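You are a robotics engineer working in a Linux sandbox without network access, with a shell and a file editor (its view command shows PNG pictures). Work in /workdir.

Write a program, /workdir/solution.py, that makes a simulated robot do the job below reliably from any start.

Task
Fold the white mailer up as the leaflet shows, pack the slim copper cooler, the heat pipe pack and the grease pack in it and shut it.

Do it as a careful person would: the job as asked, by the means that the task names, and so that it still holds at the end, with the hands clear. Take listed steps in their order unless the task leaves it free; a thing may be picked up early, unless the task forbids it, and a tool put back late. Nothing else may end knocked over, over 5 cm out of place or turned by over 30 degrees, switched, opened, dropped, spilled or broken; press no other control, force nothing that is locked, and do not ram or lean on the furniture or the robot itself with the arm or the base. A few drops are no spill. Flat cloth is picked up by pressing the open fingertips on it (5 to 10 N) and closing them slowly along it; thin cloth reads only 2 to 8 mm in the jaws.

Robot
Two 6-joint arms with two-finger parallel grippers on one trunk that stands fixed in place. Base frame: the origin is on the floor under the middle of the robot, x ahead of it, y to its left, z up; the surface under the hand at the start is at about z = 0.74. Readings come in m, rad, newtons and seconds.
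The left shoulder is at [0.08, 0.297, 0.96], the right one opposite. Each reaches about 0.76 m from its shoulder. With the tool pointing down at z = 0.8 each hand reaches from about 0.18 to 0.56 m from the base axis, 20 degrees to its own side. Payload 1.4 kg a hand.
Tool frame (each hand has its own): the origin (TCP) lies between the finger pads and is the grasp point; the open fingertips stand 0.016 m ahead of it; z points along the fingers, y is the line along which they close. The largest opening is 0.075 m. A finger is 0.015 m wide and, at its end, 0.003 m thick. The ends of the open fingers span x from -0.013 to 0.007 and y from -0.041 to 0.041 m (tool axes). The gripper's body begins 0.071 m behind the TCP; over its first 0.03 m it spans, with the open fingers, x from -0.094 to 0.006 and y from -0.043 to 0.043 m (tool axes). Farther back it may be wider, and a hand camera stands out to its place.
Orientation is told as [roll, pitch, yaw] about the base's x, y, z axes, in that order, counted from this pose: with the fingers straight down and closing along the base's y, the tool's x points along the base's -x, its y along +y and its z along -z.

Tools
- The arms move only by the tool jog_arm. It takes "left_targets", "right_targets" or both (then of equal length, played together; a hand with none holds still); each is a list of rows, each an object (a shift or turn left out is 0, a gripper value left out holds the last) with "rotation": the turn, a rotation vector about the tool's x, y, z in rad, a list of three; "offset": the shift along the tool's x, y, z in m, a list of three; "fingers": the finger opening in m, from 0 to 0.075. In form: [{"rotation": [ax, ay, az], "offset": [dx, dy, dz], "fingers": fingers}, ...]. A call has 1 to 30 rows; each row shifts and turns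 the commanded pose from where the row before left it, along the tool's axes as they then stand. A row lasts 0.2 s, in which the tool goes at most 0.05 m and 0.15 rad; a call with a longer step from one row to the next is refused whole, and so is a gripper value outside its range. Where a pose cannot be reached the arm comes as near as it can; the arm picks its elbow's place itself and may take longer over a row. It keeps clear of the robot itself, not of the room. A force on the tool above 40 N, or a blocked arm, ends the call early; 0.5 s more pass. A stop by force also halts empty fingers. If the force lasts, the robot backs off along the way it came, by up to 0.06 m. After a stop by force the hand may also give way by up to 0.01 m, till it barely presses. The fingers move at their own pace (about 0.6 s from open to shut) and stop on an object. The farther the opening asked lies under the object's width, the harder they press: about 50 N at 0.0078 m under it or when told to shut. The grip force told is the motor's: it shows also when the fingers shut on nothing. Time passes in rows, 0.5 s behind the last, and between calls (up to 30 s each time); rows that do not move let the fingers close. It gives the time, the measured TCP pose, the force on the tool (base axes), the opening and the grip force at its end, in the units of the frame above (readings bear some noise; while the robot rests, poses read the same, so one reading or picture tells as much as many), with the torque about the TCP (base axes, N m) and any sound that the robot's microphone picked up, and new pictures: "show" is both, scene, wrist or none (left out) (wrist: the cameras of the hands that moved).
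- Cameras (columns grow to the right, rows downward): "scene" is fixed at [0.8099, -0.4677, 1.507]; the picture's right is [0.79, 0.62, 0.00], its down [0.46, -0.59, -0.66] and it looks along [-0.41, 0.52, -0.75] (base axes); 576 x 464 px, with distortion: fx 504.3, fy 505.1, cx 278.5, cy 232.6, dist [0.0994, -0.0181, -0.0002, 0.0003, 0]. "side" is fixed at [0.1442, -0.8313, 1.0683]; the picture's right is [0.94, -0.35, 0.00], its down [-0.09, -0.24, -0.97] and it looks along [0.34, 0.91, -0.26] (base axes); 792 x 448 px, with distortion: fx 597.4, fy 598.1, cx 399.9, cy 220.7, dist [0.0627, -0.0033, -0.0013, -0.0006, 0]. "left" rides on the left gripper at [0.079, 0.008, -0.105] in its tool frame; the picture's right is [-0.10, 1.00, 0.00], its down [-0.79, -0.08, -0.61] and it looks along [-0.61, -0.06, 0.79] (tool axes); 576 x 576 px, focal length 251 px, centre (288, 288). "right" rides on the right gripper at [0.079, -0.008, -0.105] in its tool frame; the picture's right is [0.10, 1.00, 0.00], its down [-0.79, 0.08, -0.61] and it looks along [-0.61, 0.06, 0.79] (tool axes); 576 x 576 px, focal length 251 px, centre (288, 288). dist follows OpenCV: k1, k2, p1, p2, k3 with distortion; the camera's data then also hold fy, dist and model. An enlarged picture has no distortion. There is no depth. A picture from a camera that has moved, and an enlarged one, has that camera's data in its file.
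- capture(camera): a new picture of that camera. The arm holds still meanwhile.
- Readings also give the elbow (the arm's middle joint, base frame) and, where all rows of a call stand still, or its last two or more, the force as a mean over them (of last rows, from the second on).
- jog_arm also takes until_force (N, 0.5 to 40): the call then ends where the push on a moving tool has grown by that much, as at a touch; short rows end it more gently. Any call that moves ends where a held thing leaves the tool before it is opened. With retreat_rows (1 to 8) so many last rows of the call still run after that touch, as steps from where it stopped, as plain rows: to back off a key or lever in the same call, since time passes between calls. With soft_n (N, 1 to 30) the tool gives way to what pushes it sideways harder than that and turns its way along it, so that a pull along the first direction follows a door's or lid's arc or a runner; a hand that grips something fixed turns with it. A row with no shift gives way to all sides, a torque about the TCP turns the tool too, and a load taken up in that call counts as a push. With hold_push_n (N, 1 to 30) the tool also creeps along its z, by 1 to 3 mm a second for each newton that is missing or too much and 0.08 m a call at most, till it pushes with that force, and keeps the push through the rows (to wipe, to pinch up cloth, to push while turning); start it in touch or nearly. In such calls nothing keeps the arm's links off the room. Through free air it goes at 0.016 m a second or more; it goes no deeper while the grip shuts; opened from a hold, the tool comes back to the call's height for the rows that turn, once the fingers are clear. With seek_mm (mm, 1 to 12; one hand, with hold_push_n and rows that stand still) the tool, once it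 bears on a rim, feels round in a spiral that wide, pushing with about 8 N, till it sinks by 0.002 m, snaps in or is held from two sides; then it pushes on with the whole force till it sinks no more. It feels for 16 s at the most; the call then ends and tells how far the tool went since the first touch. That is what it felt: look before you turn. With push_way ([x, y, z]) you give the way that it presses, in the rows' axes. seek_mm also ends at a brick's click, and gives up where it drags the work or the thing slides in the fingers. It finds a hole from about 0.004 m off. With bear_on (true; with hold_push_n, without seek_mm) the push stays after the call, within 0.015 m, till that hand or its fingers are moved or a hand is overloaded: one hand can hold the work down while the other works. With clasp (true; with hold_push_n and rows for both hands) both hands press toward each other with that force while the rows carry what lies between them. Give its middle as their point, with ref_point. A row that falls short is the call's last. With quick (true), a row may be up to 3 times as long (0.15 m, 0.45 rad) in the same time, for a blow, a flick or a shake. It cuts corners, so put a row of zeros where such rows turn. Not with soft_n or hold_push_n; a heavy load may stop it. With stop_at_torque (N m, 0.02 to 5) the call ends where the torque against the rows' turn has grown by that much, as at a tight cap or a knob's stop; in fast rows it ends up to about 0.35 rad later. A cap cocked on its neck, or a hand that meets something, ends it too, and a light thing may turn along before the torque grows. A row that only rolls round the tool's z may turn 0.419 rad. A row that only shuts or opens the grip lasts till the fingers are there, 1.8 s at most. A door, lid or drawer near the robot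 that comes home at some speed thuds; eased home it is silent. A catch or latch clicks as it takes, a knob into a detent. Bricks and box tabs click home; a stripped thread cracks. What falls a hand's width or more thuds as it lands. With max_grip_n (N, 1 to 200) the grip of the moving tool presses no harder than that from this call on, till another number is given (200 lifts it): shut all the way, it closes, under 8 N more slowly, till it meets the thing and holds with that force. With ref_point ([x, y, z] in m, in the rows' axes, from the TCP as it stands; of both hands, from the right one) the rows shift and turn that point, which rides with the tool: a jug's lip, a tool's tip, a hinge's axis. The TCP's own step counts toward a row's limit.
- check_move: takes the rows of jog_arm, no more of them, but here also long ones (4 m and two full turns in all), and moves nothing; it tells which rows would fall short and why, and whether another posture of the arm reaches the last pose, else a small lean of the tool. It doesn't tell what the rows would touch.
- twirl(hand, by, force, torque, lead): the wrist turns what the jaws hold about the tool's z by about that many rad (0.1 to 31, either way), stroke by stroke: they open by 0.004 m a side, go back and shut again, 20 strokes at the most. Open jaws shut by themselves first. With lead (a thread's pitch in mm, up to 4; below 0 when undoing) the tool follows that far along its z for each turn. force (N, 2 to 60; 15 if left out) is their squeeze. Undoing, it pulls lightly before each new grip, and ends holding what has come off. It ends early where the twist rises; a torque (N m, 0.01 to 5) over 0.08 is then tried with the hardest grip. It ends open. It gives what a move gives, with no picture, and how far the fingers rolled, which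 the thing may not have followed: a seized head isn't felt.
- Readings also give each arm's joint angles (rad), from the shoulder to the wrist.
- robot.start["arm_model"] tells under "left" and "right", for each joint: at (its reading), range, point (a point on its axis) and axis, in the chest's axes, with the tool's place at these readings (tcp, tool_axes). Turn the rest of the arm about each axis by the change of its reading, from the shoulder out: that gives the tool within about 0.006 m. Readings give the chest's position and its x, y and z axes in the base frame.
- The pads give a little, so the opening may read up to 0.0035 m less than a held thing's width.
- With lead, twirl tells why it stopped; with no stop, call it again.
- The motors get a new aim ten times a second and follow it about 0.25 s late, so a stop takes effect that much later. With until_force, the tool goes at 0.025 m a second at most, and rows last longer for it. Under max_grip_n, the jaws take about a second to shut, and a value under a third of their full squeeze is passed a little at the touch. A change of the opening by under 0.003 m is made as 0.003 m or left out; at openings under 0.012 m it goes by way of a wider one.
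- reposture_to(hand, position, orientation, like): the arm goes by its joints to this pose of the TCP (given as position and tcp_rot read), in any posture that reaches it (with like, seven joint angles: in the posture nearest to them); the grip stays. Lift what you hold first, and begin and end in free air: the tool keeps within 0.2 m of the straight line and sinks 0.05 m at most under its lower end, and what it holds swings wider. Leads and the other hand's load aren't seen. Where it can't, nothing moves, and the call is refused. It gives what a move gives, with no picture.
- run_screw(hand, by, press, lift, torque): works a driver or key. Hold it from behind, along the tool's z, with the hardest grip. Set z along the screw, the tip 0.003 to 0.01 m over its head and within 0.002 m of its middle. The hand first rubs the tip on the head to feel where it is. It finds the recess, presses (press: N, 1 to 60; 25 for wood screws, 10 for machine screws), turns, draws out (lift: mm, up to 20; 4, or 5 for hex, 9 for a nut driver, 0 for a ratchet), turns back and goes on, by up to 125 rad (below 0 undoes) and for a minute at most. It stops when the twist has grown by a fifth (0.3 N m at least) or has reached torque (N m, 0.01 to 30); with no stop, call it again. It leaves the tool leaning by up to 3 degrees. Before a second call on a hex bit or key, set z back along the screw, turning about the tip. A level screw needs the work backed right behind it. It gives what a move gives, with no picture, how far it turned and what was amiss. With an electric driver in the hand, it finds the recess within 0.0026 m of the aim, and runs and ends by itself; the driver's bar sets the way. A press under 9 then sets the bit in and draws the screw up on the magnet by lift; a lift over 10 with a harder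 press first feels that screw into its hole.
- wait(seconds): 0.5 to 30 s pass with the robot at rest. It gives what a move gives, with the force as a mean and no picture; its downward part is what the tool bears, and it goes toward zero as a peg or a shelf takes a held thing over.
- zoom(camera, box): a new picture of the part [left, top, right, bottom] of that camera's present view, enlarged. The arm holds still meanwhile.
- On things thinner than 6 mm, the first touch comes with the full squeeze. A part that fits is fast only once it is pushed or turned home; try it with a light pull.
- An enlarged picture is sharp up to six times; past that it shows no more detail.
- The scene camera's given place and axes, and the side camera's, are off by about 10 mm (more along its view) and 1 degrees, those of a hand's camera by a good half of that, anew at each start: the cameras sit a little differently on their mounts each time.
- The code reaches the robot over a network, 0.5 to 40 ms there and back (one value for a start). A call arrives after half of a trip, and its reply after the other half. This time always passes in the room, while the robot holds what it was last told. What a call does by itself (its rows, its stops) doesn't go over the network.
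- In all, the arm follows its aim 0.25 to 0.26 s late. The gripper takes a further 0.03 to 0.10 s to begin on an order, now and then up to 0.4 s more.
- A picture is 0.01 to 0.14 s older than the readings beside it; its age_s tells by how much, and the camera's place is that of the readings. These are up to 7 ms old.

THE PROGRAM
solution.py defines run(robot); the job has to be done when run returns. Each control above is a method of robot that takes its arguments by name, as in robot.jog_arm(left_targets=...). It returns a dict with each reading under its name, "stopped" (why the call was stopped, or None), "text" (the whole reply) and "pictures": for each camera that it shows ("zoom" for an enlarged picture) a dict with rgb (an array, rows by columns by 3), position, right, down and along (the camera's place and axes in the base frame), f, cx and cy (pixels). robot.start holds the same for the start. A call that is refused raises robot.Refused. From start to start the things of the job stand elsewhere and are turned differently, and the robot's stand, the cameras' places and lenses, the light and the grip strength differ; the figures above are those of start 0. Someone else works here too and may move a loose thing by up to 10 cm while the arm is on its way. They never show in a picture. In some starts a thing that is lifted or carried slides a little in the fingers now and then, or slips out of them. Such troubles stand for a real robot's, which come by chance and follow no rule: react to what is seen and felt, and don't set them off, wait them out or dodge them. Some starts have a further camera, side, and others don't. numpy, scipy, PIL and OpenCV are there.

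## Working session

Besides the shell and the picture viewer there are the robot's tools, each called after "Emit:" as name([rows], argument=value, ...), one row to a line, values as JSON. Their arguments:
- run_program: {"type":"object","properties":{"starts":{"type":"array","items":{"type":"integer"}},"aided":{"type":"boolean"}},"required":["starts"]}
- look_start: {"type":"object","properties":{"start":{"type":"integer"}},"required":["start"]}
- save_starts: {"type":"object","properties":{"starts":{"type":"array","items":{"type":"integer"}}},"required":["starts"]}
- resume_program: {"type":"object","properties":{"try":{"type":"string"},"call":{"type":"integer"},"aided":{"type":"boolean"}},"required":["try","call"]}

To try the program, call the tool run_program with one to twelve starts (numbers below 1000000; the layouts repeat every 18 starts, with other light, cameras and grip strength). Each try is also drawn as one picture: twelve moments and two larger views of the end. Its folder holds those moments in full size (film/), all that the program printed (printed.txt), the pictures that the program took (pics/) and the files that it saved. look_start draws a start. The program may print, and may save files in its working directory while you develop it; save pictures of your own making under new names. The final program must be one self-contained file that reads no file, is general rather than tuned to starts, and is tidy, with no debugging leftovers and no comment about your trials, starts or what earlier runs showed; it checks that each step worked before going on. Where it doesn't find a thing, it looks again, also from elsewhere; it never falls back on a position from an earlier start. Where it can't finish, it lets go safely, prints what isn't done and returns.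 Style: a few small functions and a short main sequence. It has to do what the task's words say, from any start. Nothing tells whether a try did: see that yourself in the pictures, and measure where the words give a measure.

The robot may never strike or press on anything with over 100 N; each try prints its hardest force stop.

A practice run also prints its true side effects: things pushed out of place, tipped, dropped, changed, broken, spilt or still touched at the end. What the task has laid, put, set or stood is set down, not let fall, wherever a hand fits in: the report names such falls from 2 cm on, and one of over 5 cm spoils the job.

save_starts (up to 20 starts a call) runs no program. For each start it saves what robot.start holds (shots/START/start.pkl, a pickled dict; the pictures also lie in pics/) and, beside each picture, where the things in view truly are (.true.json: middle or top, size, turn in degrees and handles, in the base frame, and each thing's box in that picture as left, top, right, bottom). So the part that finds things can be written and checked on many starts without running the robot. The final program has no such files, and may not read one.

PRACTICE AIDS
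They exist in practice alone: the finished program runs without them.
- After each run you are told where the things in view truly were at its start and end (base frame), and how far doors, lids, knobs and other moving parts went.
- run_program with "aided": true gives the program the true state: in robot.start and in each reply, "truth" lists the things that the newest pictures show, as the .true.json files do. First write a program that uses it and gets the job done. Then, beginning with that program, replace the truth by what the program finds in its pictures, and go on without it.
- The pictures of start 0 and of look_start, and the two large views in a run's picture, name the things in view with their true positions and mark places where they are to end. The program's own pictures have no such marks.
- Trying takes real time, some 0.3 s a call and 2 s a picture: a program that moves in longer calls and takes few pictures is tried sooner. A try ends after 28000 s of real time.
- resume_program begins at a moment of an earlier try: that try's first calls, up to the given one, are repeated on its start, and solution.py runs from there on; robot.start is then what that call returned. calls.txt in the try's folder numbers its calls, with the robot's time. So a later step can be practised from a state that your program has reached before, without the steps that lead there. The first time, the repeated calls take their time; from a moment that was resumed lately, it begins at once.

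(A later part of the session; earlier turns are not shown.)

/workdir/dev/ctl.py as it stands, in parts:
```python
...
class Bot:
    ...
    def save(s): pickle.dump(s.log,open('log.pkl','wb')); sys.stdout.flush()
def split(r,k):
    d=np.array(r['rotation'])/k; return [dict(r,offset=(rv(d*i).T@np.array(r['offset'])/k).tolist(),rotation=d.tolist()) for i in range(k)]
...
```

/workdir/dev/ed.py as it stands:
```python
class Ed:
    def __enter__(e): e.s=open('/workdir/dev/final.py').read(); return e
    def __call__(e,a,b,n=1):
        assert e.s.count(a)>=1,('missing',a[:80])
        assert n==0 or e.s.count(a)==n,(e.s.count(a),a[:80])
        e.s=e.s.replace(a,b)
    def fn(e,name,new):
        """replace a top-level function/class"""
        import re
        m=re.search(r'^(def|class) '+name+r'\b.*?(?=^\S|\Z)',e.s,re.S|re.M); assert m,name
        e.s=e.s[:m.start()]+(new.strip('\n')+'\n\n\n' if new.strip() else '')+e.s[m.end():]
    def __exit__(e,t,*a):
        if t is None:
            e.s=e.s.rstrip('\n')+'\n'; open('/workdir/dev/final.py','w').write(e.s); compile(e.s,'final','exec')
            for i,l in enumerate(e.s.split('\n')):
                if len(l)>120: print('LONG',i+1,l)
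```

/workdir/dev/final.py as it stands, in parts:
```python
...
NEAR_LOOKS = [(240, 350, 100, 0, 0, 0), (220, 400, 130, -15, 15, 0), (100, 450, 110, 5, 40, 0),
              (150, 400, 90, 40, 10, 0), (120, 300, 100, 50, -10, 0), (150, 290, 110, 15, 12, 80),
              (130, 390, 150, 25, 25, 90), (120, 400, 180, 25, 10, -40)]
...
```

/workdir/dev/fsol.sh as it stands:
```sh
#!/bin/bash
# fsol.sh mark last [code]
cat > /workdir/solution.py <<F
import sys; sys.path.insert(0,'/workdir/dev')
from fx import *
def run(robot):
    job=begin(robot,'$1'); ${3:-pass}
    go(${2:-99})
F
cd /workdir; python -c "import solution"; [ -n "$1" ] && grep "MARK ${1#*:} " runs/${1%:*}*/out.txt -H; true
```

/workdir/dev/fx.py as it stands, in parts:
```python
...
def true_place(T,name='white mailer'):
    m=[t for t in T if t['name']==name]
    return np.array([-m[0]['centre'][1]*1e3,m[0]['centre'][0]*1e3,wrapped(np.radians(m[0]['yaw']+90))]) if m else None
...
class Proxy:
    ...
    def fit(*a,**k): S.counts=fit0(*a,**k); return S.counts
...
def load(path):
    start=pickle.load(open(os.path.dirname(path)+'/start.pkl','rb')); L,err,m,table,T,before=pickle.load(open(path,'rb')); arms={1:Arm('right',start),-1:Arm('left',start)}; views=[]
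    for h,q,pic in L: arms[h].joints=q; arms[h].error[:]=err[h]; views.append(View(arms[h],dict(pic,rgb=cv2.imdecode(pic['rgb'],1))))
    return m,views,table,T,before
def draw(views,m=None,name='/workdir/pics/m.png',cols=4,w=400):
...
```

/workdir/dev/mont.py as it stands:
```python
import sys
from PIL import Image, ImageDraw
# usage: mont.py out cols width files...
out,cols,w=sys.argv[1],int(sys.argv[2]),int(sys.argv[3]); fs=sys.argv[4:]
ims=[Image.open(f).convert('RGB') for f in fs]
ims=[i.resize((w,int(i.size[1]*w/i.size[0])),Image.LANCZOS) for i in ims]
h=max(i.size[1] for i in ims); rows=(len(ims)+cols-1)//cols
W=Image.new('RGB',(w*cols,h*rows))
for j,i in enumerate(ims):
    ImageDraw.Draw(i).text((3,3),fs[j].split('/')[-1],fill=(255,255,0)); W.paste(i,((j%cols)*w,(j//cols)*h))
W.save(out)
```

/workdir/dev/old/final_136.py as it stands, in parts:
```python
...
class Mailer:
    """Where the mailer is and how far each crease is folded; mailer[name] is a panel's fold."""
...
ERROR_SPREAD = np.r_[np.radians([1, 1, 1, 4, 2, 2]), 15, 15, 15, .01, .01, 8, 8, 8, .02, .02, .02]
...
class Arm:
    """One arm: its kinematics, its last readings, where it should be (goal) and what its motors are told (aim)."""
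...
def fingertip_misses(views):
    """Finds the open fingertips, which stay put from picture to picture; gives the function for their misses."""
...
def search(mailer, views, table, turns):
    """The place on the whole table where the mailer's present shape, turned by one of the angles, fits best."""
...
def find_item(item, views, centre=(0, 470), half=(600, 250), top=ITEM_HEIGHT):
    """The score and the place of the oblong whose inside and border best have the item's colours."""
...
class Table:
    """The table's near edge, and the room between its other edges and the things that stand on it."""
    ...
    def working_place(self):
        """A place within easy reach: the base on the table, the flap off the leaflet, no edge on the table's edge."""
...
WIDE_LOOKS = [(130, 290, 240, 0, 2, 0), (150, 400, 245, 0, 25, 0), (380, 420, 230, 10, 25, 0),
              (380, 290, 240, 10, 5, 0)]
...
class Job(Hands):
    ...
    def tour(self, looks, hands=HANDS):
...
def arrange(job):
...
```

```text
truly, at the start (base frame, m): white mailer middle [0.442, -0.104, 0.741], turned -73.0 degrees; slim copper cooler middle [0.593, 0.163, 0.748], turned 162.0 degrees; white mailer inside top [0.446, -0.103, 0.743], turned -73.0 degrees; heat pipe pack middle [0.656, -0.367, 0.748], turned -22.0 degrees; grease pack middle [0.594, 0.268, 0.748], turned -129.0 degrees; white mailer right front ear middle [0.391, -0.24, 0.741], turned to -0.0 degrees (shut 90.0, open 0.0); white mailer front wall middle [0.356, -0.131, 0.741], turned to 0.0 degrees (shut 90.0, open 0.0); white mailer right outer wall middle [0.48, -0.225, 0.741], turned to -0.0 degrees (shut 90.0, open 0.0); white mailer right wall top middle [0.491, -0.261, 0.741], turned to 0.0 degrees (shut 90.0, open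 0.0); white mailer right inner wall middle [0.502, -0.296, 0.741], turned to 0.0 degrees (shut 90.0, open 0.0); white mailer left front ear middle [0.322, -0.021, 0.741], turned to -0.0 degrees (shut 90.0, open 0.0); white mailer right back ear middle [0.561, -0.187, 0.741], turned to 0.0 degrees (shut 90.0, open 0.0); white mailer back wall middle [0.528, -0.077, 0.741], turned to -0.0 degrees (shut 90.0, open 0.0); white mailer left outer wall middle [0.404, 0.018, 0.741], turned to -0.0 degrees (shut 90.0, open 0.0); white mailer left wall top middle [0.392, 0.054, 0.741], turned to 0.0 degrees (shut 90.0, open 0.0); white mailer left back ear middle [0.492, 0.033, 0.741], turned to 0.0 degrees (shut 90.0, open 0.0)
truly, at the end (base frame, m): white mailer middle [0.365, -0.005, 0.741], turned -94.0 degrees; slim copper cooler middle [0.365, -0.007, 0.751], turned 86.0 degrees; white mailer inside top [0.369, -0.006, 0.743], turned -94.0 degrees; heat pipe pack middle [0.355, -0.012, 0.767], turned 87.0 degrees; grease pack middle [0.353, 0.0, 0.783], turned 86.0 degrees; white mailer right wall top middle [0.359, -0.095, 0.809], turned to 93.1 degrees (shut 90.0, open 0.0); white mailer left wall top middle [0.372, 0.085, 0.809], turned to 93.1 degrees (shut 90.0, open 0.0); white mailer right lid wing middle [0.361, -0.086, 0.782], turned to 92.3 degrees (shut 90.0, open 0.0); white mailer right front ear middle [0.327, -0.093, 0.774], turned to 89.5 degrees (shut 90.0, open 0.0); white mailer right outer wall middle [0.359, -0.099, 0.776], turned to 89.6 degrees (shut 90.0, open 0.0); white mailer right inner wall middle [0.359, -0.091, 0.776], turned to 86.3 degrees (shut 90.0, open 0.0); white mailer left front ear middle [0.34, 0.087, 0.774], turned to 89.5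 degrees (shut 90.0, open 0.0); white mailer left lid wing middle [0.373, 0.074, 0.782], turned to 94.2 degrees (shut 90.0, open 0.0); white mailer left outer wall middle [0.372, 0.088, 0.776], turned to 89.6 degrees (shut 90.0, open 0.0); white mailer left inner wall middle [0.372, 0.081, 0.776], turned to 86.3 degrees (shut 90.0, open 0.0); white mailer right back ear middle [0.389, -0.097, 0.774], turned to 89.5 degrees (shut 90.0, open 0.0)
truly, parts that move: white mailer right front ear turns from 90 (shut) to 0 (open) degrees: -0 at the start, -66.9 to 150.6 on the way, 89.5 at the end; white mailer front wall turns from 90 (shut) to 0 (open) degrees: 0 at the start, 0 to 157.8 on the way, 89.4 at the end; white mailer right outer wall turns from 90 (shut) to 0 (open) degrees: -0 at the start, -0.2 to 90.4 on the way, 89.6 at the end; white mailer right wall top turns from 90 (shut) to 0 (open) degrees: 0 at the start, -0.3 to 99.3 on the way, 93.1 at the end; white mailer right inner wall turns from 90 (shut) to 0 (open) degrees: 0 at the start, 0 to 110.6 on the way, 86.3 at the end; white mailer left front ear turns from 90 (shut) to 0 (open) degrees: -0 at the start, -66.9 to 148 on the way, 89.5 at the end; white mailer right back ear turns from 90 (shut) to 0 (open) degrees: 0 at the start, 0 to 157 on the way, 89.5 at the end; white mailer back wall turns from 90 (shut) to 0 (open) degrees: -0 at the start, -0 to 91.1 on the way, 90.9 at the end

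start 1035: the program ran to its end; ended at 1224 s after 1220 calls; force stops 0; side effects: none; picture: runs/136_start1035/film.png
truly, at the start (base frame, m): white mailer middle [0.435, 0.132, 0.741], turned 150.0 degrees; slim copper cooler middle [0.475, 0.448, 0.748], turned -98.0 degrees; white mailer inside top [0.433, 0.128, 0.743], turned 150.0 degrees; heat pipe pack middle [0.307, -0.225, 0.748], turned 76.0 degrees; grease pack middle [0.294, 0.363, 0.748], turned 178.0 degrees; white mailer right lid wing middle [0.252, 0.031, 0.741], turned to 0.0 degrees (shut 90.0, open 0.0); white mailer lid middle [0.345, -0.023, 0.741], turned to -0.0 degrees (shut 90.0, open 0.0); white mailer right back ear middle [0.291, 0.113, 0.741], turned to 0.0 degrees (shut 90.0, open 0.0); white mailer tuck flap middle [0.302, -0.097, 0.741], turned to -0.0 degrees (shut 90.0, open 0.0); white mailer back wall middle [0.39, 0.054, 0.741], turned to -0.0 degrees (shut 90.0, open 0.0); white mailer right front ear middle [0.381, 0.267, 0.741], turned to -0.0 degrees (shut 90.0, open 0.0); white mailer right inner wall middle [0.261, 0.233, 0.741], turned to 0.0 degrees (shut 90.0, open 0.0); white mailer left lid wing middle [0.438, -0.077, 0.741], turned to 0.0 degrees (shut 90.0, open 0.0); white mailer right wall top middle [0.293, 0.215, 0.741], turned to 0.0 degrees (shut 90.0, open 0.0); white mailer right outer wall middle [0.325, 0.196, 0.741], turned to -0.0 degrees (shut 90.0, open 0.0); white mailer left back ear middle [0.49, -0.003, 0.741], turned to 0.0 degrees (shut 90.0, open 0.0)
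truly, at the end (base frame, m): white mailer middle [0.348, -0.008, 0.741], turned -94.0 degrees; slim copper cooler middle [0.345, -0.007, 0.751], turned 87.0 degrees; white mailer inside top [0.352, -0.009, 0.743], turned -94.0 degrees; heat pipe pack middle [0.336, -0.012, 0.767], turned 88.0 degrees; grease pack middle [0.335, -0.008, 0.783], turned 87.0 degrees; white mailer right wall top middle [0.341, -0.098, 0.809], turned to 93.2 degrees (shut 90.0, open 0.0); white mailer left wall top middle [0.354, 0.082, 0.809], turned to 93.5 degrees (shut 90.0, open 0.0); white mailer right lid wing middle [0.344, -0.089, 0.782], turned to 93.1 degrees (shut 90.0, open 0.0); white mailer right outer wall middle [0.341, -0.102, 0.776], turned to 89.6 degrees (shut 90.0, open 0.0); white mailer right front ear middle [0.31, -0.096, 0.774], turned to 89.5 degrees (shut 90.0, open 0.0); white mailer left front ear middle [0.323, 0.084, 0.774], turned to 89.5 degrees (shut 90.0, open 0.0); white mailer left lid wing middle [0.355, 0.071, 0.782], turned to 94.3 degrees (shut 90.0, open 0.0); white mailer right inner wall middle [0.342, -0.095, 0.776], turned to 86.2 degrees (shut 90.0, open 0.0); white mailer left outer wall middle [0.355, 0.085, 0.776], turned to 89.6 degrees (shut 90.0, open 0.0); white mailer left inner wall middle [0.354, 0.078, 0.776], turned to 85.9 degrees (shut 90.0, open 0.0); white mailer lid middle [0.348, -0.008, 0.807], turned to 91.5 degrees (shut 90.0, open 0.0)
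truly, parts that move: white mailer right lid wing turns from 90 (shut) to 0 (open) degrees: 0 at the start, -0.2 to 155.6 on the way, 93.1 at the end; white mailer lid turns from 90 (shut) to 0 (open) degrees: -0 at the start, -70.1 to 91.5 on the way, 91.5 at the end; white mailer right back ear turns from 90 (shut) to 0 (open) degrees: 0 at the start, 0 to 159.1 on the way, 89.5 at the end; white mailer tuck flap turns from 90 (shut) to 0 (open) degrees: -0 at the start, -28 to 112.6 on the way, 88.1 at the end; white mailer back wall turns from 90 (shut) to 0 (open) degrees: -0 at the start, -0 to 90.9 on the way, 90.9 at the end; white mailer right front ear turns from 90 (shut) to 0 (open) degrees: -0 at the start, -68.5 to 150.6 on the way, 89.5 at the end; white mailer right inner wall turns from 90 (shut) to 0 (open) degrees: 0 at the start, 0 to 109.9 on the way, 86.2 at the end; white mailer left lid wing turns from 90 (shut) to 0 (open) degrees: 0 at the start, -0.2 to 157.6 on the way, 94.3 at the end
```

```bash
cd /workdir/runs/136_start1029; ls pics | head -12; ls pics | wc -l; cat printed.txt | cut -c1-200; cat pics/$(ls pics | grep json | sed -n 6p) | cut -c1-900; cd /workdir/dev; python mont.py /workdir/pics/m.png 4 400 $(ls /workdir/runs/136_start1029/pics/*.png | grep -E 'left|right' | sed -n '3,14p')
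```

```text
000_left.json
000_left.png
000_right.json
000_right.png
000_scene.json
000_scene.png
000_side.json
000_side.png
004_right.json
004_right.png
005_left.json
005_left.png
152
Gave up: the mailer was not found. Not done: bring the blank within reach, fold the right back ear, fold the left back ear, loosen the right side, loosen the left side, fold the front wall, fold the r
{"position": [0.2073, 0.1378, 1.0964], "right": [0.1025, 0.9947, 0.0063], "down": [0.7703, -0.0834, 0.6323], "along": [0.6295, -0.0599, -0.7747], "f": 251.1, "cx": 288.0, "cy": 288.0, "age_s": 0.042}
```

View /workdir/pics/m.png

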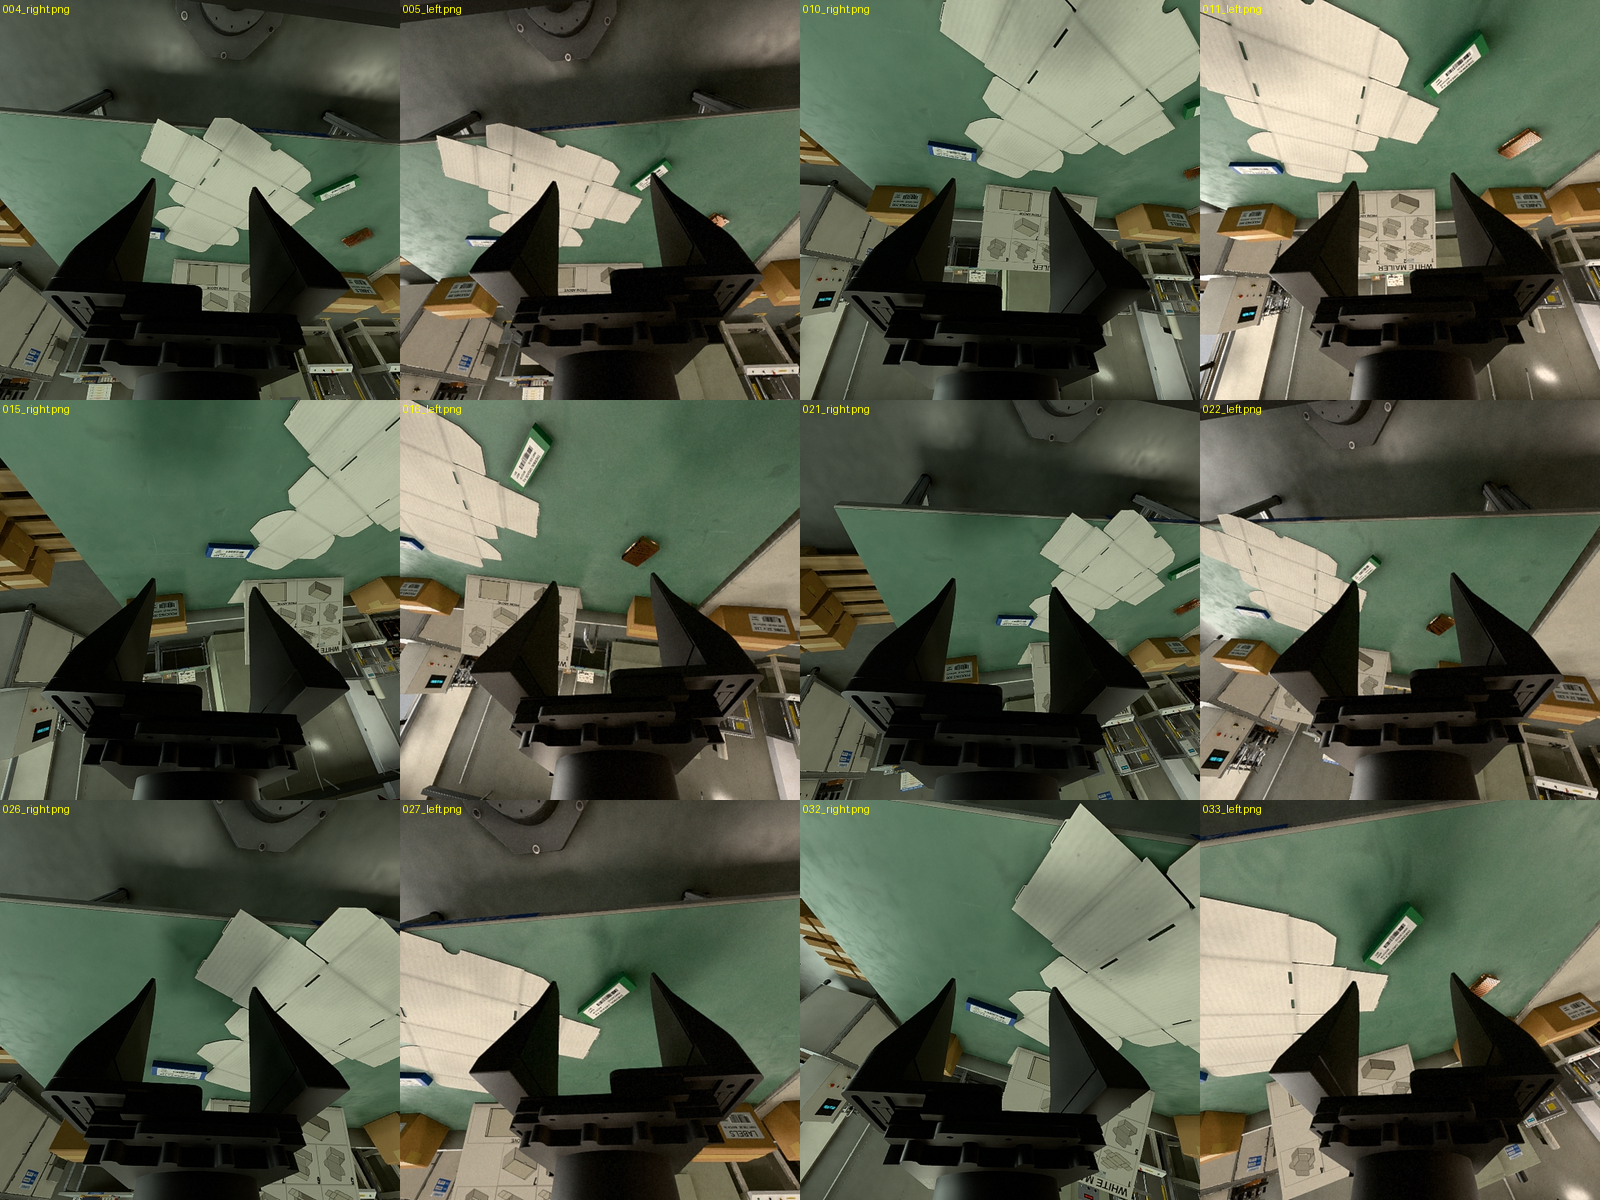

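```bash
cd /workdir/dev; cat > /tmp/a.py <<'E'
import glob,os,re,numpy as np,cv2
from PIL import Image
np.set_printoptions(precision=3,suppress=True,linewidth=200)
seen={}
for d in sorted(glob.glob('/workdir/runs/*_start*')):
    s=int(d.split('start')[1]); c=d+'/pics/000_left.png'
    if os.path.exists(c) and os.path.exists(d+'/pics/004_right.png') and os.path.exists(d+'/pics/005_left.png') and int(os.path.basename(d)[:3])>=100: seen[s]=d
rows=[]
for s,d in sorted(seen.items()):
    for f in ('004_right','005_left'):
        rgb=np.array(Image.open(f'{d}/pics/{f}.png').convert('RGB')).astype('f4')
        rgb=cv2.GaussianBlur(rgb,(0,0),.6); logs=np.log(cv2.GaussianBlur(rgb,(0,0),.8)+4); hue=logs[...,[0,2]]-logs[...,1:2]; green=-hue.mean(2); bright=rgb.max(2)
        on=(bright>55)&(green>.07); mat=np.median(hue[on],0); level=-mat.mean()
        pale=rgb.min(2); reg=np.zeros_like(on); reg[130:330,130:450]=1
        card=reg&(pale>np.percentile(pale[reg],88))
        g=np.median(green[card]); m2=np.median(green[(bright>55)&(green>g+.1)])
        rows.append((g-(.012+.42*level),s,f,level,g,m2,np.median(pale[card]),*np.median(hue[card],0)))
rows.sort(reverse=True)
print(len(rows))
for r in rows[:8]+rows[-4:]: print(r[1],r[2],np.array(r[:1]+r[3:]))
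A=np.array([r[3:] for r in rows]); print(A.mean(0),A.std(0),A.min(0),A.max(0)); print('mat-card',(A[:,2]-A[:,1]).min(),(A[:,2]-A[:,1]).max())
E
python - < /tmp/a.py; ls /workdir/shots | wc -l
```

```text
100
1029 004_right [  0.028   0.134   0.096   0.272 159.891  -0.04   -0.152]
30 005_left [ -0.03    0.156   0.048   0.304 163.131   0.074  -0.169]
1022 004_right [ -0.048   0.18    0.04    0.187 233.378   0.001  -0.083]
10 004_right [ -0.051   0.144   0.021   0.17  225.262   0.038  -0.081]
30 004_right [ -0.052   0.187   0.039   0.23  172.182   0.068  -0.146]
1018 005_left [ -0.053   0.156   0.024   0.213 242.418  -0.048  -0.   ]
24 004_right [ -0.053   0.187   0.037   0.2   222.406   0.028  -0.104]
1020 004_right [ -0.054   0.19    0.038   0.204 230.358  -0.026  -0.05 ]
25 004_right [ -0.103   0.187  -0.012   0.189 177.023   0.12   -0.096]
25 005_left [ -0.105   0.213  -0.004   0.216 194.305   0.108  -0.1  ]
5 005_left [ -0.11    0.247   0.006   0.255 183.151   0.112  -0.124]
17 005_left [ -0.111   0.237   0.001   0.249 253.838  -0.     -0.001]
[  0.198   0.022   0.213 204.29    0.033  -0.076] [ 0.024  0.014  0.027 24.601  0.036  0.037] [  0.134  -0.012   0.164 148.261  -0.048  -0.169] [  0.291   0.096   0.311 254.862   0.127  -0.   ]
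mat-card 0.14722574 0.27418435
18
```

Emit:
save_starts(starts=[5000,5001,5002,5003,5004,5005,5006,5007,5008,5009,5010,5011,5012,5013,5014,5015,5016,5017,5018,5019])

```text
shots/5000: start.pkl, pics/000_scene.true.json, pics/000_right.true.json, pics/000_left.true.json, pics/000_side.true.json
shots/5001: start.pkl, pics/000_scene.true.json, pics/000_right.true.json, pics/000_left.true.json, pics/000_side.true.json
shots/5002: start.pkl, pics/000_scene.true.json, pics/000_right.true.json, pics/000_left.true.json, pics/000_side.true.json
shots/5003: start.pkl, pics/000_scene.true.json, pics/000_right.true.json, pics/000_left.true.json, pics/000_side.true.json
shots/5004: start.pkl, pics/000_scene.true.json, pics/000_right.true.json, pics/000_left.true.json, pics/000_side.true.json
shots/5005: start.pkl, pics/000_scene.true.json, pics/000_right.true.json, pics/000_left.true.json, pics/000_side.true.json
shots/5006: start.pkl, pics/000_scene.true.json, pics/000_right.true.json, pics/000_left.true.json, pics/000_side.true.json
shots/5007: start.pkl, pics/000_scene.true.json, pics/000_right.true.json, pics/000_left.true.json, pics/000_side.true.json
shots/5008: start.pkl, pics/000_scene.true.json, pics/000_right.true.json, pics/000_left.true.json, pics/000_side.true.json
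shots/5009: start.pkl, pics/000_scene.true.json, pics/000_right.true.json, pics/000_left.true.json, pics/000_side.true.json
shots/5010: start.pkl, pics/000_scene.true.json, pics/000_right.true.json, pics/000_left.true.json, pics/000_side.true.json
shots/5011: start.pkl, pics/000_scene.true.json, pics/000_right.true.json, pics/000_left.true.json, pics/000_side.true.json
shots/5012: start.pkl, pics/000_scene.true.json, pics/000_right.true.json, pics/000_left.true.json, pics/000_side.true.json
shots/5013: start.pkl, pics/000_scene.true.json, pics/000_right.true.json, pics/000_left.true.json, pics/000_side.true.json
shots/5014: start.pkl, pics/000_scene.true.json, pics/000_right.true.json, pics/000_left.true.json, pics/000_side.true.json
shots/5015: start.pkl, pics/000_scene.true.json, pics/000_right.true.json, pics/000_left.true.json, pics/000_side.true.json
shots/5016: start.pkl, pics/000_scene.true.json, pics/000_right.true.json, pics/000_left.true.json, pics/000_side.true.json
shots/5017: start.pkl, pics/000_scene.true.json, pics/000_right.true.json, pics/000_left.true.json, pics/000_side.true.json
shots/5018: start.pkl, pics/000_scene.true.json, pics/000_right.true.json, pics/000_left.true.json, pics/000_side.true.json
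shots/5019: start.pkl, pics/000_scene.true.json, pics/000_right.true.json, pics/000_left.true.json, pics/000_side.true.json
```

```bash
cd /workdir/dev; cat > /tmp/a.py <<'E'
import glob,os,re,numpy as np,cv2
from PIL import Image
np.set_printoptions(precision=3,suppress=True,linewidth=200)
seen={}
for d in sorted(glob.glob('/workdir/runs/*_start*')):
    s=int(d.split('start')[1])
    if os.path.exists(d+'/pics/004_right.png') and os.path.exists(d+'/pics/005_left.png') and int(os.path.basename(d)[:3])>=100: seen[s]=d
def est(files):
    rgb=np.concatenate([cv2.GaussianBlur(np.array(Image.open(f).convert('RGB')).astype('f4'),(0,0),1).reshape(-1,3) for f in files])
    logs=np.log(rgb+4); green=logs[:,1]-logs[:,[0,2]].mean(1); pale=rgb.min(1); ok=rgb.max(1)<250
    top=ok&(pale>=np.percentile(pale[ok],95)); g=np.median(green[top]); mat=(green>g+.1)&(rgb.max(1)>40)&(rgb[:,1]>rgb[:,0])
    return g,np.percentile(green[top],25),np.percentile(green[top],75),np.median(pale[top]),np.median(green[mat]),np.median(rgb[mat].max(1)),np.percentile(rgb[mat].max(1),5),1-ok.mean()
R=[]
for s,d in sorted(seen.items()):
    for n in ('right','left'):
        F=sorted(glob.glob(f'{d}/pics/*_{n}.png'))
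        R.append((s,n=='left',*est(F[1:3]),est(F[:1])[0]))
R=np.array(R); print('start left g g25 g75 pale matg matb matb5 clipped gstart')
print(R.mean(0)); print(R.std(0)); print(R.min(0)); print(R.max(0))
for c in (2,10): print(R[np.argsort(-R[:,c])[:4]])
print(R[np.argsort(R[:,7])[:3]])
S=np.array([(int(d[-4:]),n=='left',*est([f'{d}/pics/000_{n}.png'])) for d in sorted(glob.glob('/workdir/shots/50??')) for n in('right','left')])
print(S.mean(0)); print(S.min(0)); print(S.max(0)); print(S[np.argsort(-S[:,2])[:4]])
E
python - < /tmp/a.py
```

```text
start left g g25 g75 pale matg matb matb5 clipped gstart
[581.58    0.5     0.022   0.02    0.024 200.62    0.221 126.77   77.54    0.014   0.023]
[496.373   0.5     0.014   0.014   0.014  19.369   0.03   19.619  17.706   0.03    0.014]
[  0.      0.     -0.012  -0.015  -0.01  155.769   0.17   84.054  47.883   0.     -0.012]
[1035.       1.       0.096    0.095    0.097  234.599    0.333  166.485  127.983    0.134    0.097]
[[1029.       0.       0.096    0.095    0.097  158.398    0.272  109.972   49.2      0.       0.097]
 [  17.       1.       0.052    0.048    0.055  210.604    0.269  157.944   64.386    0.134    0.048]
 [1030.       1.       0.051    0.049    0.054  155.769    0.266   93.182   54.905    0.       0.056]
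 [1018.       0.       0.05     0.046    0.057  224.522    0.209  161.973   66.782    0.122    0.047]]
[[1029.       0.       0.096    0.095    0.097  158.398    0.272  109.972   49.2      0.       0.097]
 [1030.       1.       0.051    0.049    0.054  155.769    0.266   93.182   54.905    0.       0.056]
 [  17.       1.       0.052    0.048    0.055  210.604    0.269  157.944   64.386    0.134    0.048]
 [  30.       1.       0.047    0.044    0.05   172.046    0.317   97.709   53.641    0.       0.048]]
[[  29.       1.       0.015    0.012    0.017  168.155    0.306   84.054   53.892    0.       0.015]
 [1014.       1.       0.021    0.019    0.022  168.317    0.269   86.079   62.471    0.       0.032]
 [1011.       1.       0.01     0.009    0.012  156.35     0.259   90.84    64.616    0.       0.015]]
[5009.5      0.5      0.026    0.021    0.034  196.266    0.218  128.588   73.788    0.022]
[5000.       0.      -0.006   -0.011    0.007  150.027    0.164   93.053   44.616    0.   ]
[5019.       1.       0.076    0.051    0.188  233.362    0.291  203.296  135.742    0.193]
[[5008.       0.       0.076    0.036    0.188  197.821    0.206  203.296  135.742    0.193]
 [5003.       1.       0.068    0.008    0.098  193.508    0.239  119.039   65.045    0.15 ]
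 [5005.       0.       0.067    0.042    0.142  193.527    0.219  161.385   44.683    0.075]
 [5011.       0.       0.052    0.051    0.053  187.708    0.249  116.227   70.145    0.   ]]
```

```bash
cd /workdir/dev; cat > /tmp/a.py <<'E'
from ed import *
with Ed() as e:
    e("""        self.error = np.zeros(len(ERROR_SPREAD))
""","""        self.error, self.cast = np.zeros(len(ERROR_SPREAD)), 0
""")
    e("""        logs = np.log(cv2.GaussianBlur(self.rgb, (0, 0), .8) + 4)
        hue = logs[..., [0, 2]] - logs[..., 1:2]
        green, lit = -hue.mean(2), bright > 55
        on_mat = lit & (green > .07)
        mat = np.median(hue[on_mat], 0) if on_mat.mean() > .02 else np.array([-.25, -.1])
        level = -mat.mean()
        self.hue = (hue - mat).astype('f4')
        self.card = (np.clip((.012 + .42 * level - green) / (.2 * level), -1, 1) * lit).astype('f4')
""","""        hue = hue_of(cv2.GaussianBlur(self.rgb, (0, 0), .8)) - arm.cast
        green, lit = -hue.mean(2), bright > 55
        on_mat = lit & (green > .05)
        mat = np.median(hue[on_mat], 0) if on_mat.mean() > .02 else np.array([-.23, -.08])
        self.hue = (hue - mat).astype('f4')
        self.card = (np.clip(1.9 + 4.5 * green / mat.mean(), -1, 1) * lit).astype('f4')
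""")
    e("""class View:
""","""def hue_of(rgb):
    \"\"\"Red and blue, each as the logarithm of its ratio to green.\"\"\"
    return np.log((rgb[..., [0, 2]] + 4) / (rgb[..., 1:2] + 4))


def cast_of(views):
    \"\"\"A camera's tint against green, as the palest things that are not burnt out show it.\"\"\"
    rgb = np.vstack([view.rgb[view.rgb.max(2) < 250] for view in views])
    return np.median(hue_of(rgb[rgb.min(1) >= np.percentile(rgb.min(1), 95)]).mean(1))


class View:
""")
    e("""def arrange(job):
    for _ in range(3):
""","""def arrange(job):
    views = job.tour(WIDE_LOOKS[:2])
    for arm in job.arms.values():
        arm.cast = cast_of([view for view in views if view.arm is arm])
    for _ in range(3):
""")
E
python - < /tmp/a.py
cat > /tmp/b.py <<'E'
from fx import *
import importlib.util, multiprocessing as mp
spec=importlib.util.spec_from_file_location('old','/workdir/dev/old/final_136.py'); O=importlib.util.module_from_spec(spec); spec.loader.exec_module(O)
cv2.setNumThreads(1)
def one(a):
    d,M,gain=a; M={'old':O,'new':F}[M]
    start=pickle.load(open(d+'/start.pkl','rb')); L,err,m,table,T,before=pickle.load(open(d+'/n01_survey.pkl','rb')); arms={1:M.Arm('right',start),-1:M.Arm('left',start)}
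    def mk(L):
        V=[]
        for h,q,pic in L:
            arms[h].joints=q; g=np.array(gain) if h==1 else np.array(gain)[::-1]
            V.append(M.View(arms[h],dict(pic,rgb=np.clip(cv2.imdecode(pic['rgb'],1)*g,0,255).astype('u1'))))
        return V
    L=L[:24]
    if M is F:
        V=mk(L[:4])
        for arm in arms.values(): arm.cast=cast_of([v for v in V if v.arm is arm])
    views=mk(L); wide=views[:8]; m=M.Mailer()
    tips=[(arm,M.fingertip_misses([v for v in views if v.arm is arm])) for arm in arms.values()]
    m.place[:]=M.search(m,wide,None,M.ALL_ROUND); M.fit(m,wide,(40,30,20,10),tips=tips); c=np.median(M.fit(m,views,(30,20,12,7,4,3),tips=tips))
    p=true_place(T); items={it:M.find_item(it,wide) for it in M.ITEMS}
    tb=M.Table(wide,m,{k:v[1] for k,v in items.items()})
    return c,np.hypot(*(m.place-p)[:2]),max(np.hypot(*(v[1]-true_place(T[::-1],k.name))[:2]) for k,v in items.items()),min(v[0] for v in items.values())*100,tb.edge,tb.working_place()[1]
D=sorted(glob.glob('/workdir/runs/125_start*'))
print(os.cpu_count())
with mp.Pool(min(8,os.cpu_count())) as P:
    for M,g in (('old',(1,1,1)),('new',(1,1,1)),('new',(.9,1,.86)),('new',(1,.88,1)),('new',(.7,.78,.76))):
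        R=np.array(P.map(one,[(d,M,g) for d in D])); print(M,g); print(R.T.round()); sys.stdout.flush()
E
cp /tmp/b.py /workdir/dev/casttest.py; time timeout 560 python casttest.py
```

```text
2
old (1, 1, 1)
[[128. 116. 122.  84. 138. 111. 101. 130. 108.  90.]
 [  2.   7.   3.   5.  10.   2.   1.  10.   8.   8.]
 [  3.   6.   4.   7.  12.   5.   4.  14.   8.   9.]
 [ 63.  64.  70.  71.  56.  55.  66.  63.  54.  62.]
 [324. 180. 276. 176. 280. 268. 220. 212. 216. 164.]
 [400. 364. 364. 350. 364. 364. 364. 364. 364. 364.]]
new (1, 1, 1)
[[128. 116. 120.  76. 138. 113. 101. 130. 108.  91.]
 [  2.   7.   3.   5.  10.   2.   1.  10.   8.   8.]
 [  3.   6.   4.   6.  12.   5.   4.  14.   8.   9.]
 [ 63.  64.  70.  71.  57.  53.  65.  63.  54.  61.]
 [324. 180. 276. 176. 280. 268. 220. 212. 216. 164.]
 [400. 364. 364. 348. 364. 364. 364. 364. 364. 364.]]
new (0.9, 1, 0.86)
[[126. 115. 120.  77. 137. 113. 100. 130. 108.  91.]
 [  2.   7.   3.   5.  10.   2.   1.  10.   8.   8.]
 [  3.   6.   4.   6.  12.   6.   4.  14.   8.   9.]
 [ 63.  64.  70.  71.  57.  53.  65.  62.  54.  61.]
 [324. 180. 276. 176. 280. 268. 220. 212. 216. 164.]
 [400. 364. 364. 346. 364. 364. 364. 364. 364. 364.]]
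new (1, 0.88, 1)
[[126. 114. 119.  76. 136. 113. 100. 128. 108.  90.]
 [  2.   7.   2.   5.  10.   2.   1.  11.   8.   8.]
 [  2.   7.   4.   6.  11.   5.   4.  14.   8.   9.]
 [ 63.  65.  70.  72.  57.  53.  65.  63.  54.  61.]
 [324. 180. 276. 176. 280. 268. 220. 212. 216. 164.]
 [400. 364. 364. 346. 364. 364. 364. 364. 364. 364.]]
new (0.7, 0.78, 0.76)
[[120. 106. 119.  74. 134. 112.  98. 126. 107.  91.]
 [  2.   7.   3.   5.  10.   2.   1.  10.   8.   8.]
 [  2.   7.   4.   6.  12.   5.   4.  14.   8.   8.]
 [ 64.  64.  68.  71.  56.  53.  65.  62.  54.  61.]
 [324. 176. 272. 176. 280. 268. 220. 212. 216. 164.]
 [400. 364. 364. 346. 364. 364. 364. 364. 364. 364.]]
real	7m39.852s
user	14m22.237s
sys	0m4.189s
```

```bash
cd /workdir/dev; grep -h "survey" ../runs/1[0-2][0-9]_start*/out.txt | sed 's/.* c=//' | awk '{print $1}' | sort -n | tr '\n' ' '; cat > /tmp/b.py <<'E'
from fx import *
d='/workdir/runs/125_start1019'
start=pickle.load(open(d+'/start.pkl','rb')); L,err,m0,table,T,before=pickle.load(open(d+'/n01_survey.pkl','rb')); arms={1:Arm('right',start),-1:Arm('left',start)}
def mk(L):
    V=[]
    for h,q,pic in L:
        arms[h].joints=q; arms[h].error[:]=err[h]; V.append(View(arms[h],dict(pic,rgb=cv2.imdecode(pic['rgb'],1))))
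    return V
V=mk(L[:4])
for arm in arms.values(): arm.cast=cast_of([v for v in V if v.arm is arm]); print('cast',arm.cast*100)
views=mk(L[:24]); import copy
m=copy.deepcopy(m0); c=fit(m,views,(7,4,3)); print(m.place,c[::2],c[1::2])
draw(views[:2]+views[8:12],m,cols=3,w=400)
im=np.array(Image.open('/workdir/pics/m.png')); C=np.hstack([cv2.resize(((v.card+1)*127).astype('u1'),(400,400)) for v in (views[0],views[1],views[9])])
Image.fromarray(np.vstack([im,np.dstack([C]*3)])).save('/workdir/pics/m.png')
for off in ([0,0,np.pi],[0,0,1.57],[0,60,0],[60,0,.4]):
    m=copy.deepcopy(m0); m.place+=off
    for v in views: v.slip[:]=0
    c=fit(m,views,(30,20,12,7,4,3)); print(off,m.place-m0.place,np.median(c),c.mean())
E
python - < /tmp/b.py
```

```text
73 82 84 89 90 94 98 98 98 100 100 100 101 101 101 102 102 103 104 104 105 106 108 108 109 109 110 110 111 112 112 113 113 113 114 114 114 114 114 114 114 115 117 118 118 118 119 120 120 120 123 124 125 126 126 127 128 128 130 131 132 132 134 136 137 138 139 146 147 cast -3.9950078
cast -4.5397115
[-78.  396.9  -3.1] [152  78  46 123  65  57  56 127 148 149 135  99] [146  86  51  98  66  75  54  40  47  56  54 112]
[0, 0, 3.141592653589793] [ 0.1 -0.3  3.1] 57.5 61.708333333333336
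[0, 0, 1.57] [-16.8 -21.5   1.6] 17.5 17.75
[0, 60, 0] [0.3 3.8 0. ] 46.0 45.5
[60, 0, 0.4] [76.5  5.9  0.3] 5.5 6.791666666666667
```

View /workdir/pics/m.png

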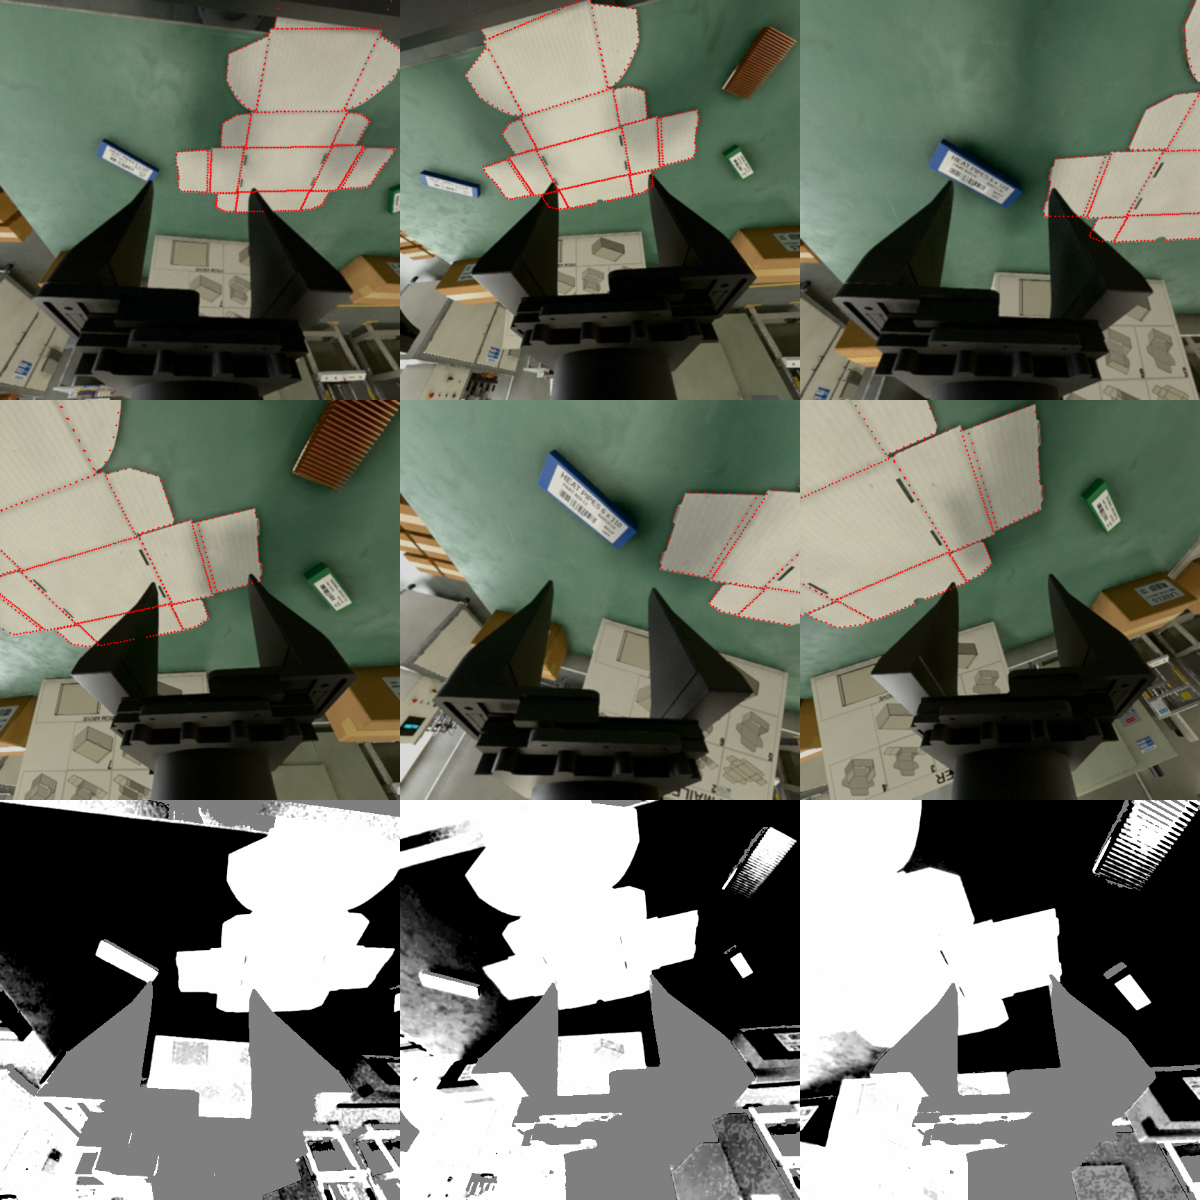

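```bash
cd /workdir/dev; cat > /tmp/a.py <<'E'
from ed import *
with Ed() as e:
    e("""    for _ in range(3):
        views = job.tour(WIDE_LOOKS + NEAR_LOOKS)""","""    for enough in (70, 65, 58, 50):
        views = job.tour(WIDE_LOOKS + NEAR_LOOKS)""")
    e("tips=tips)) > 70:","tips=tips)) > enough:")
E
python - < /tmp/a.py; ./fsol.sh "" 99
```

```text
(no output)
```

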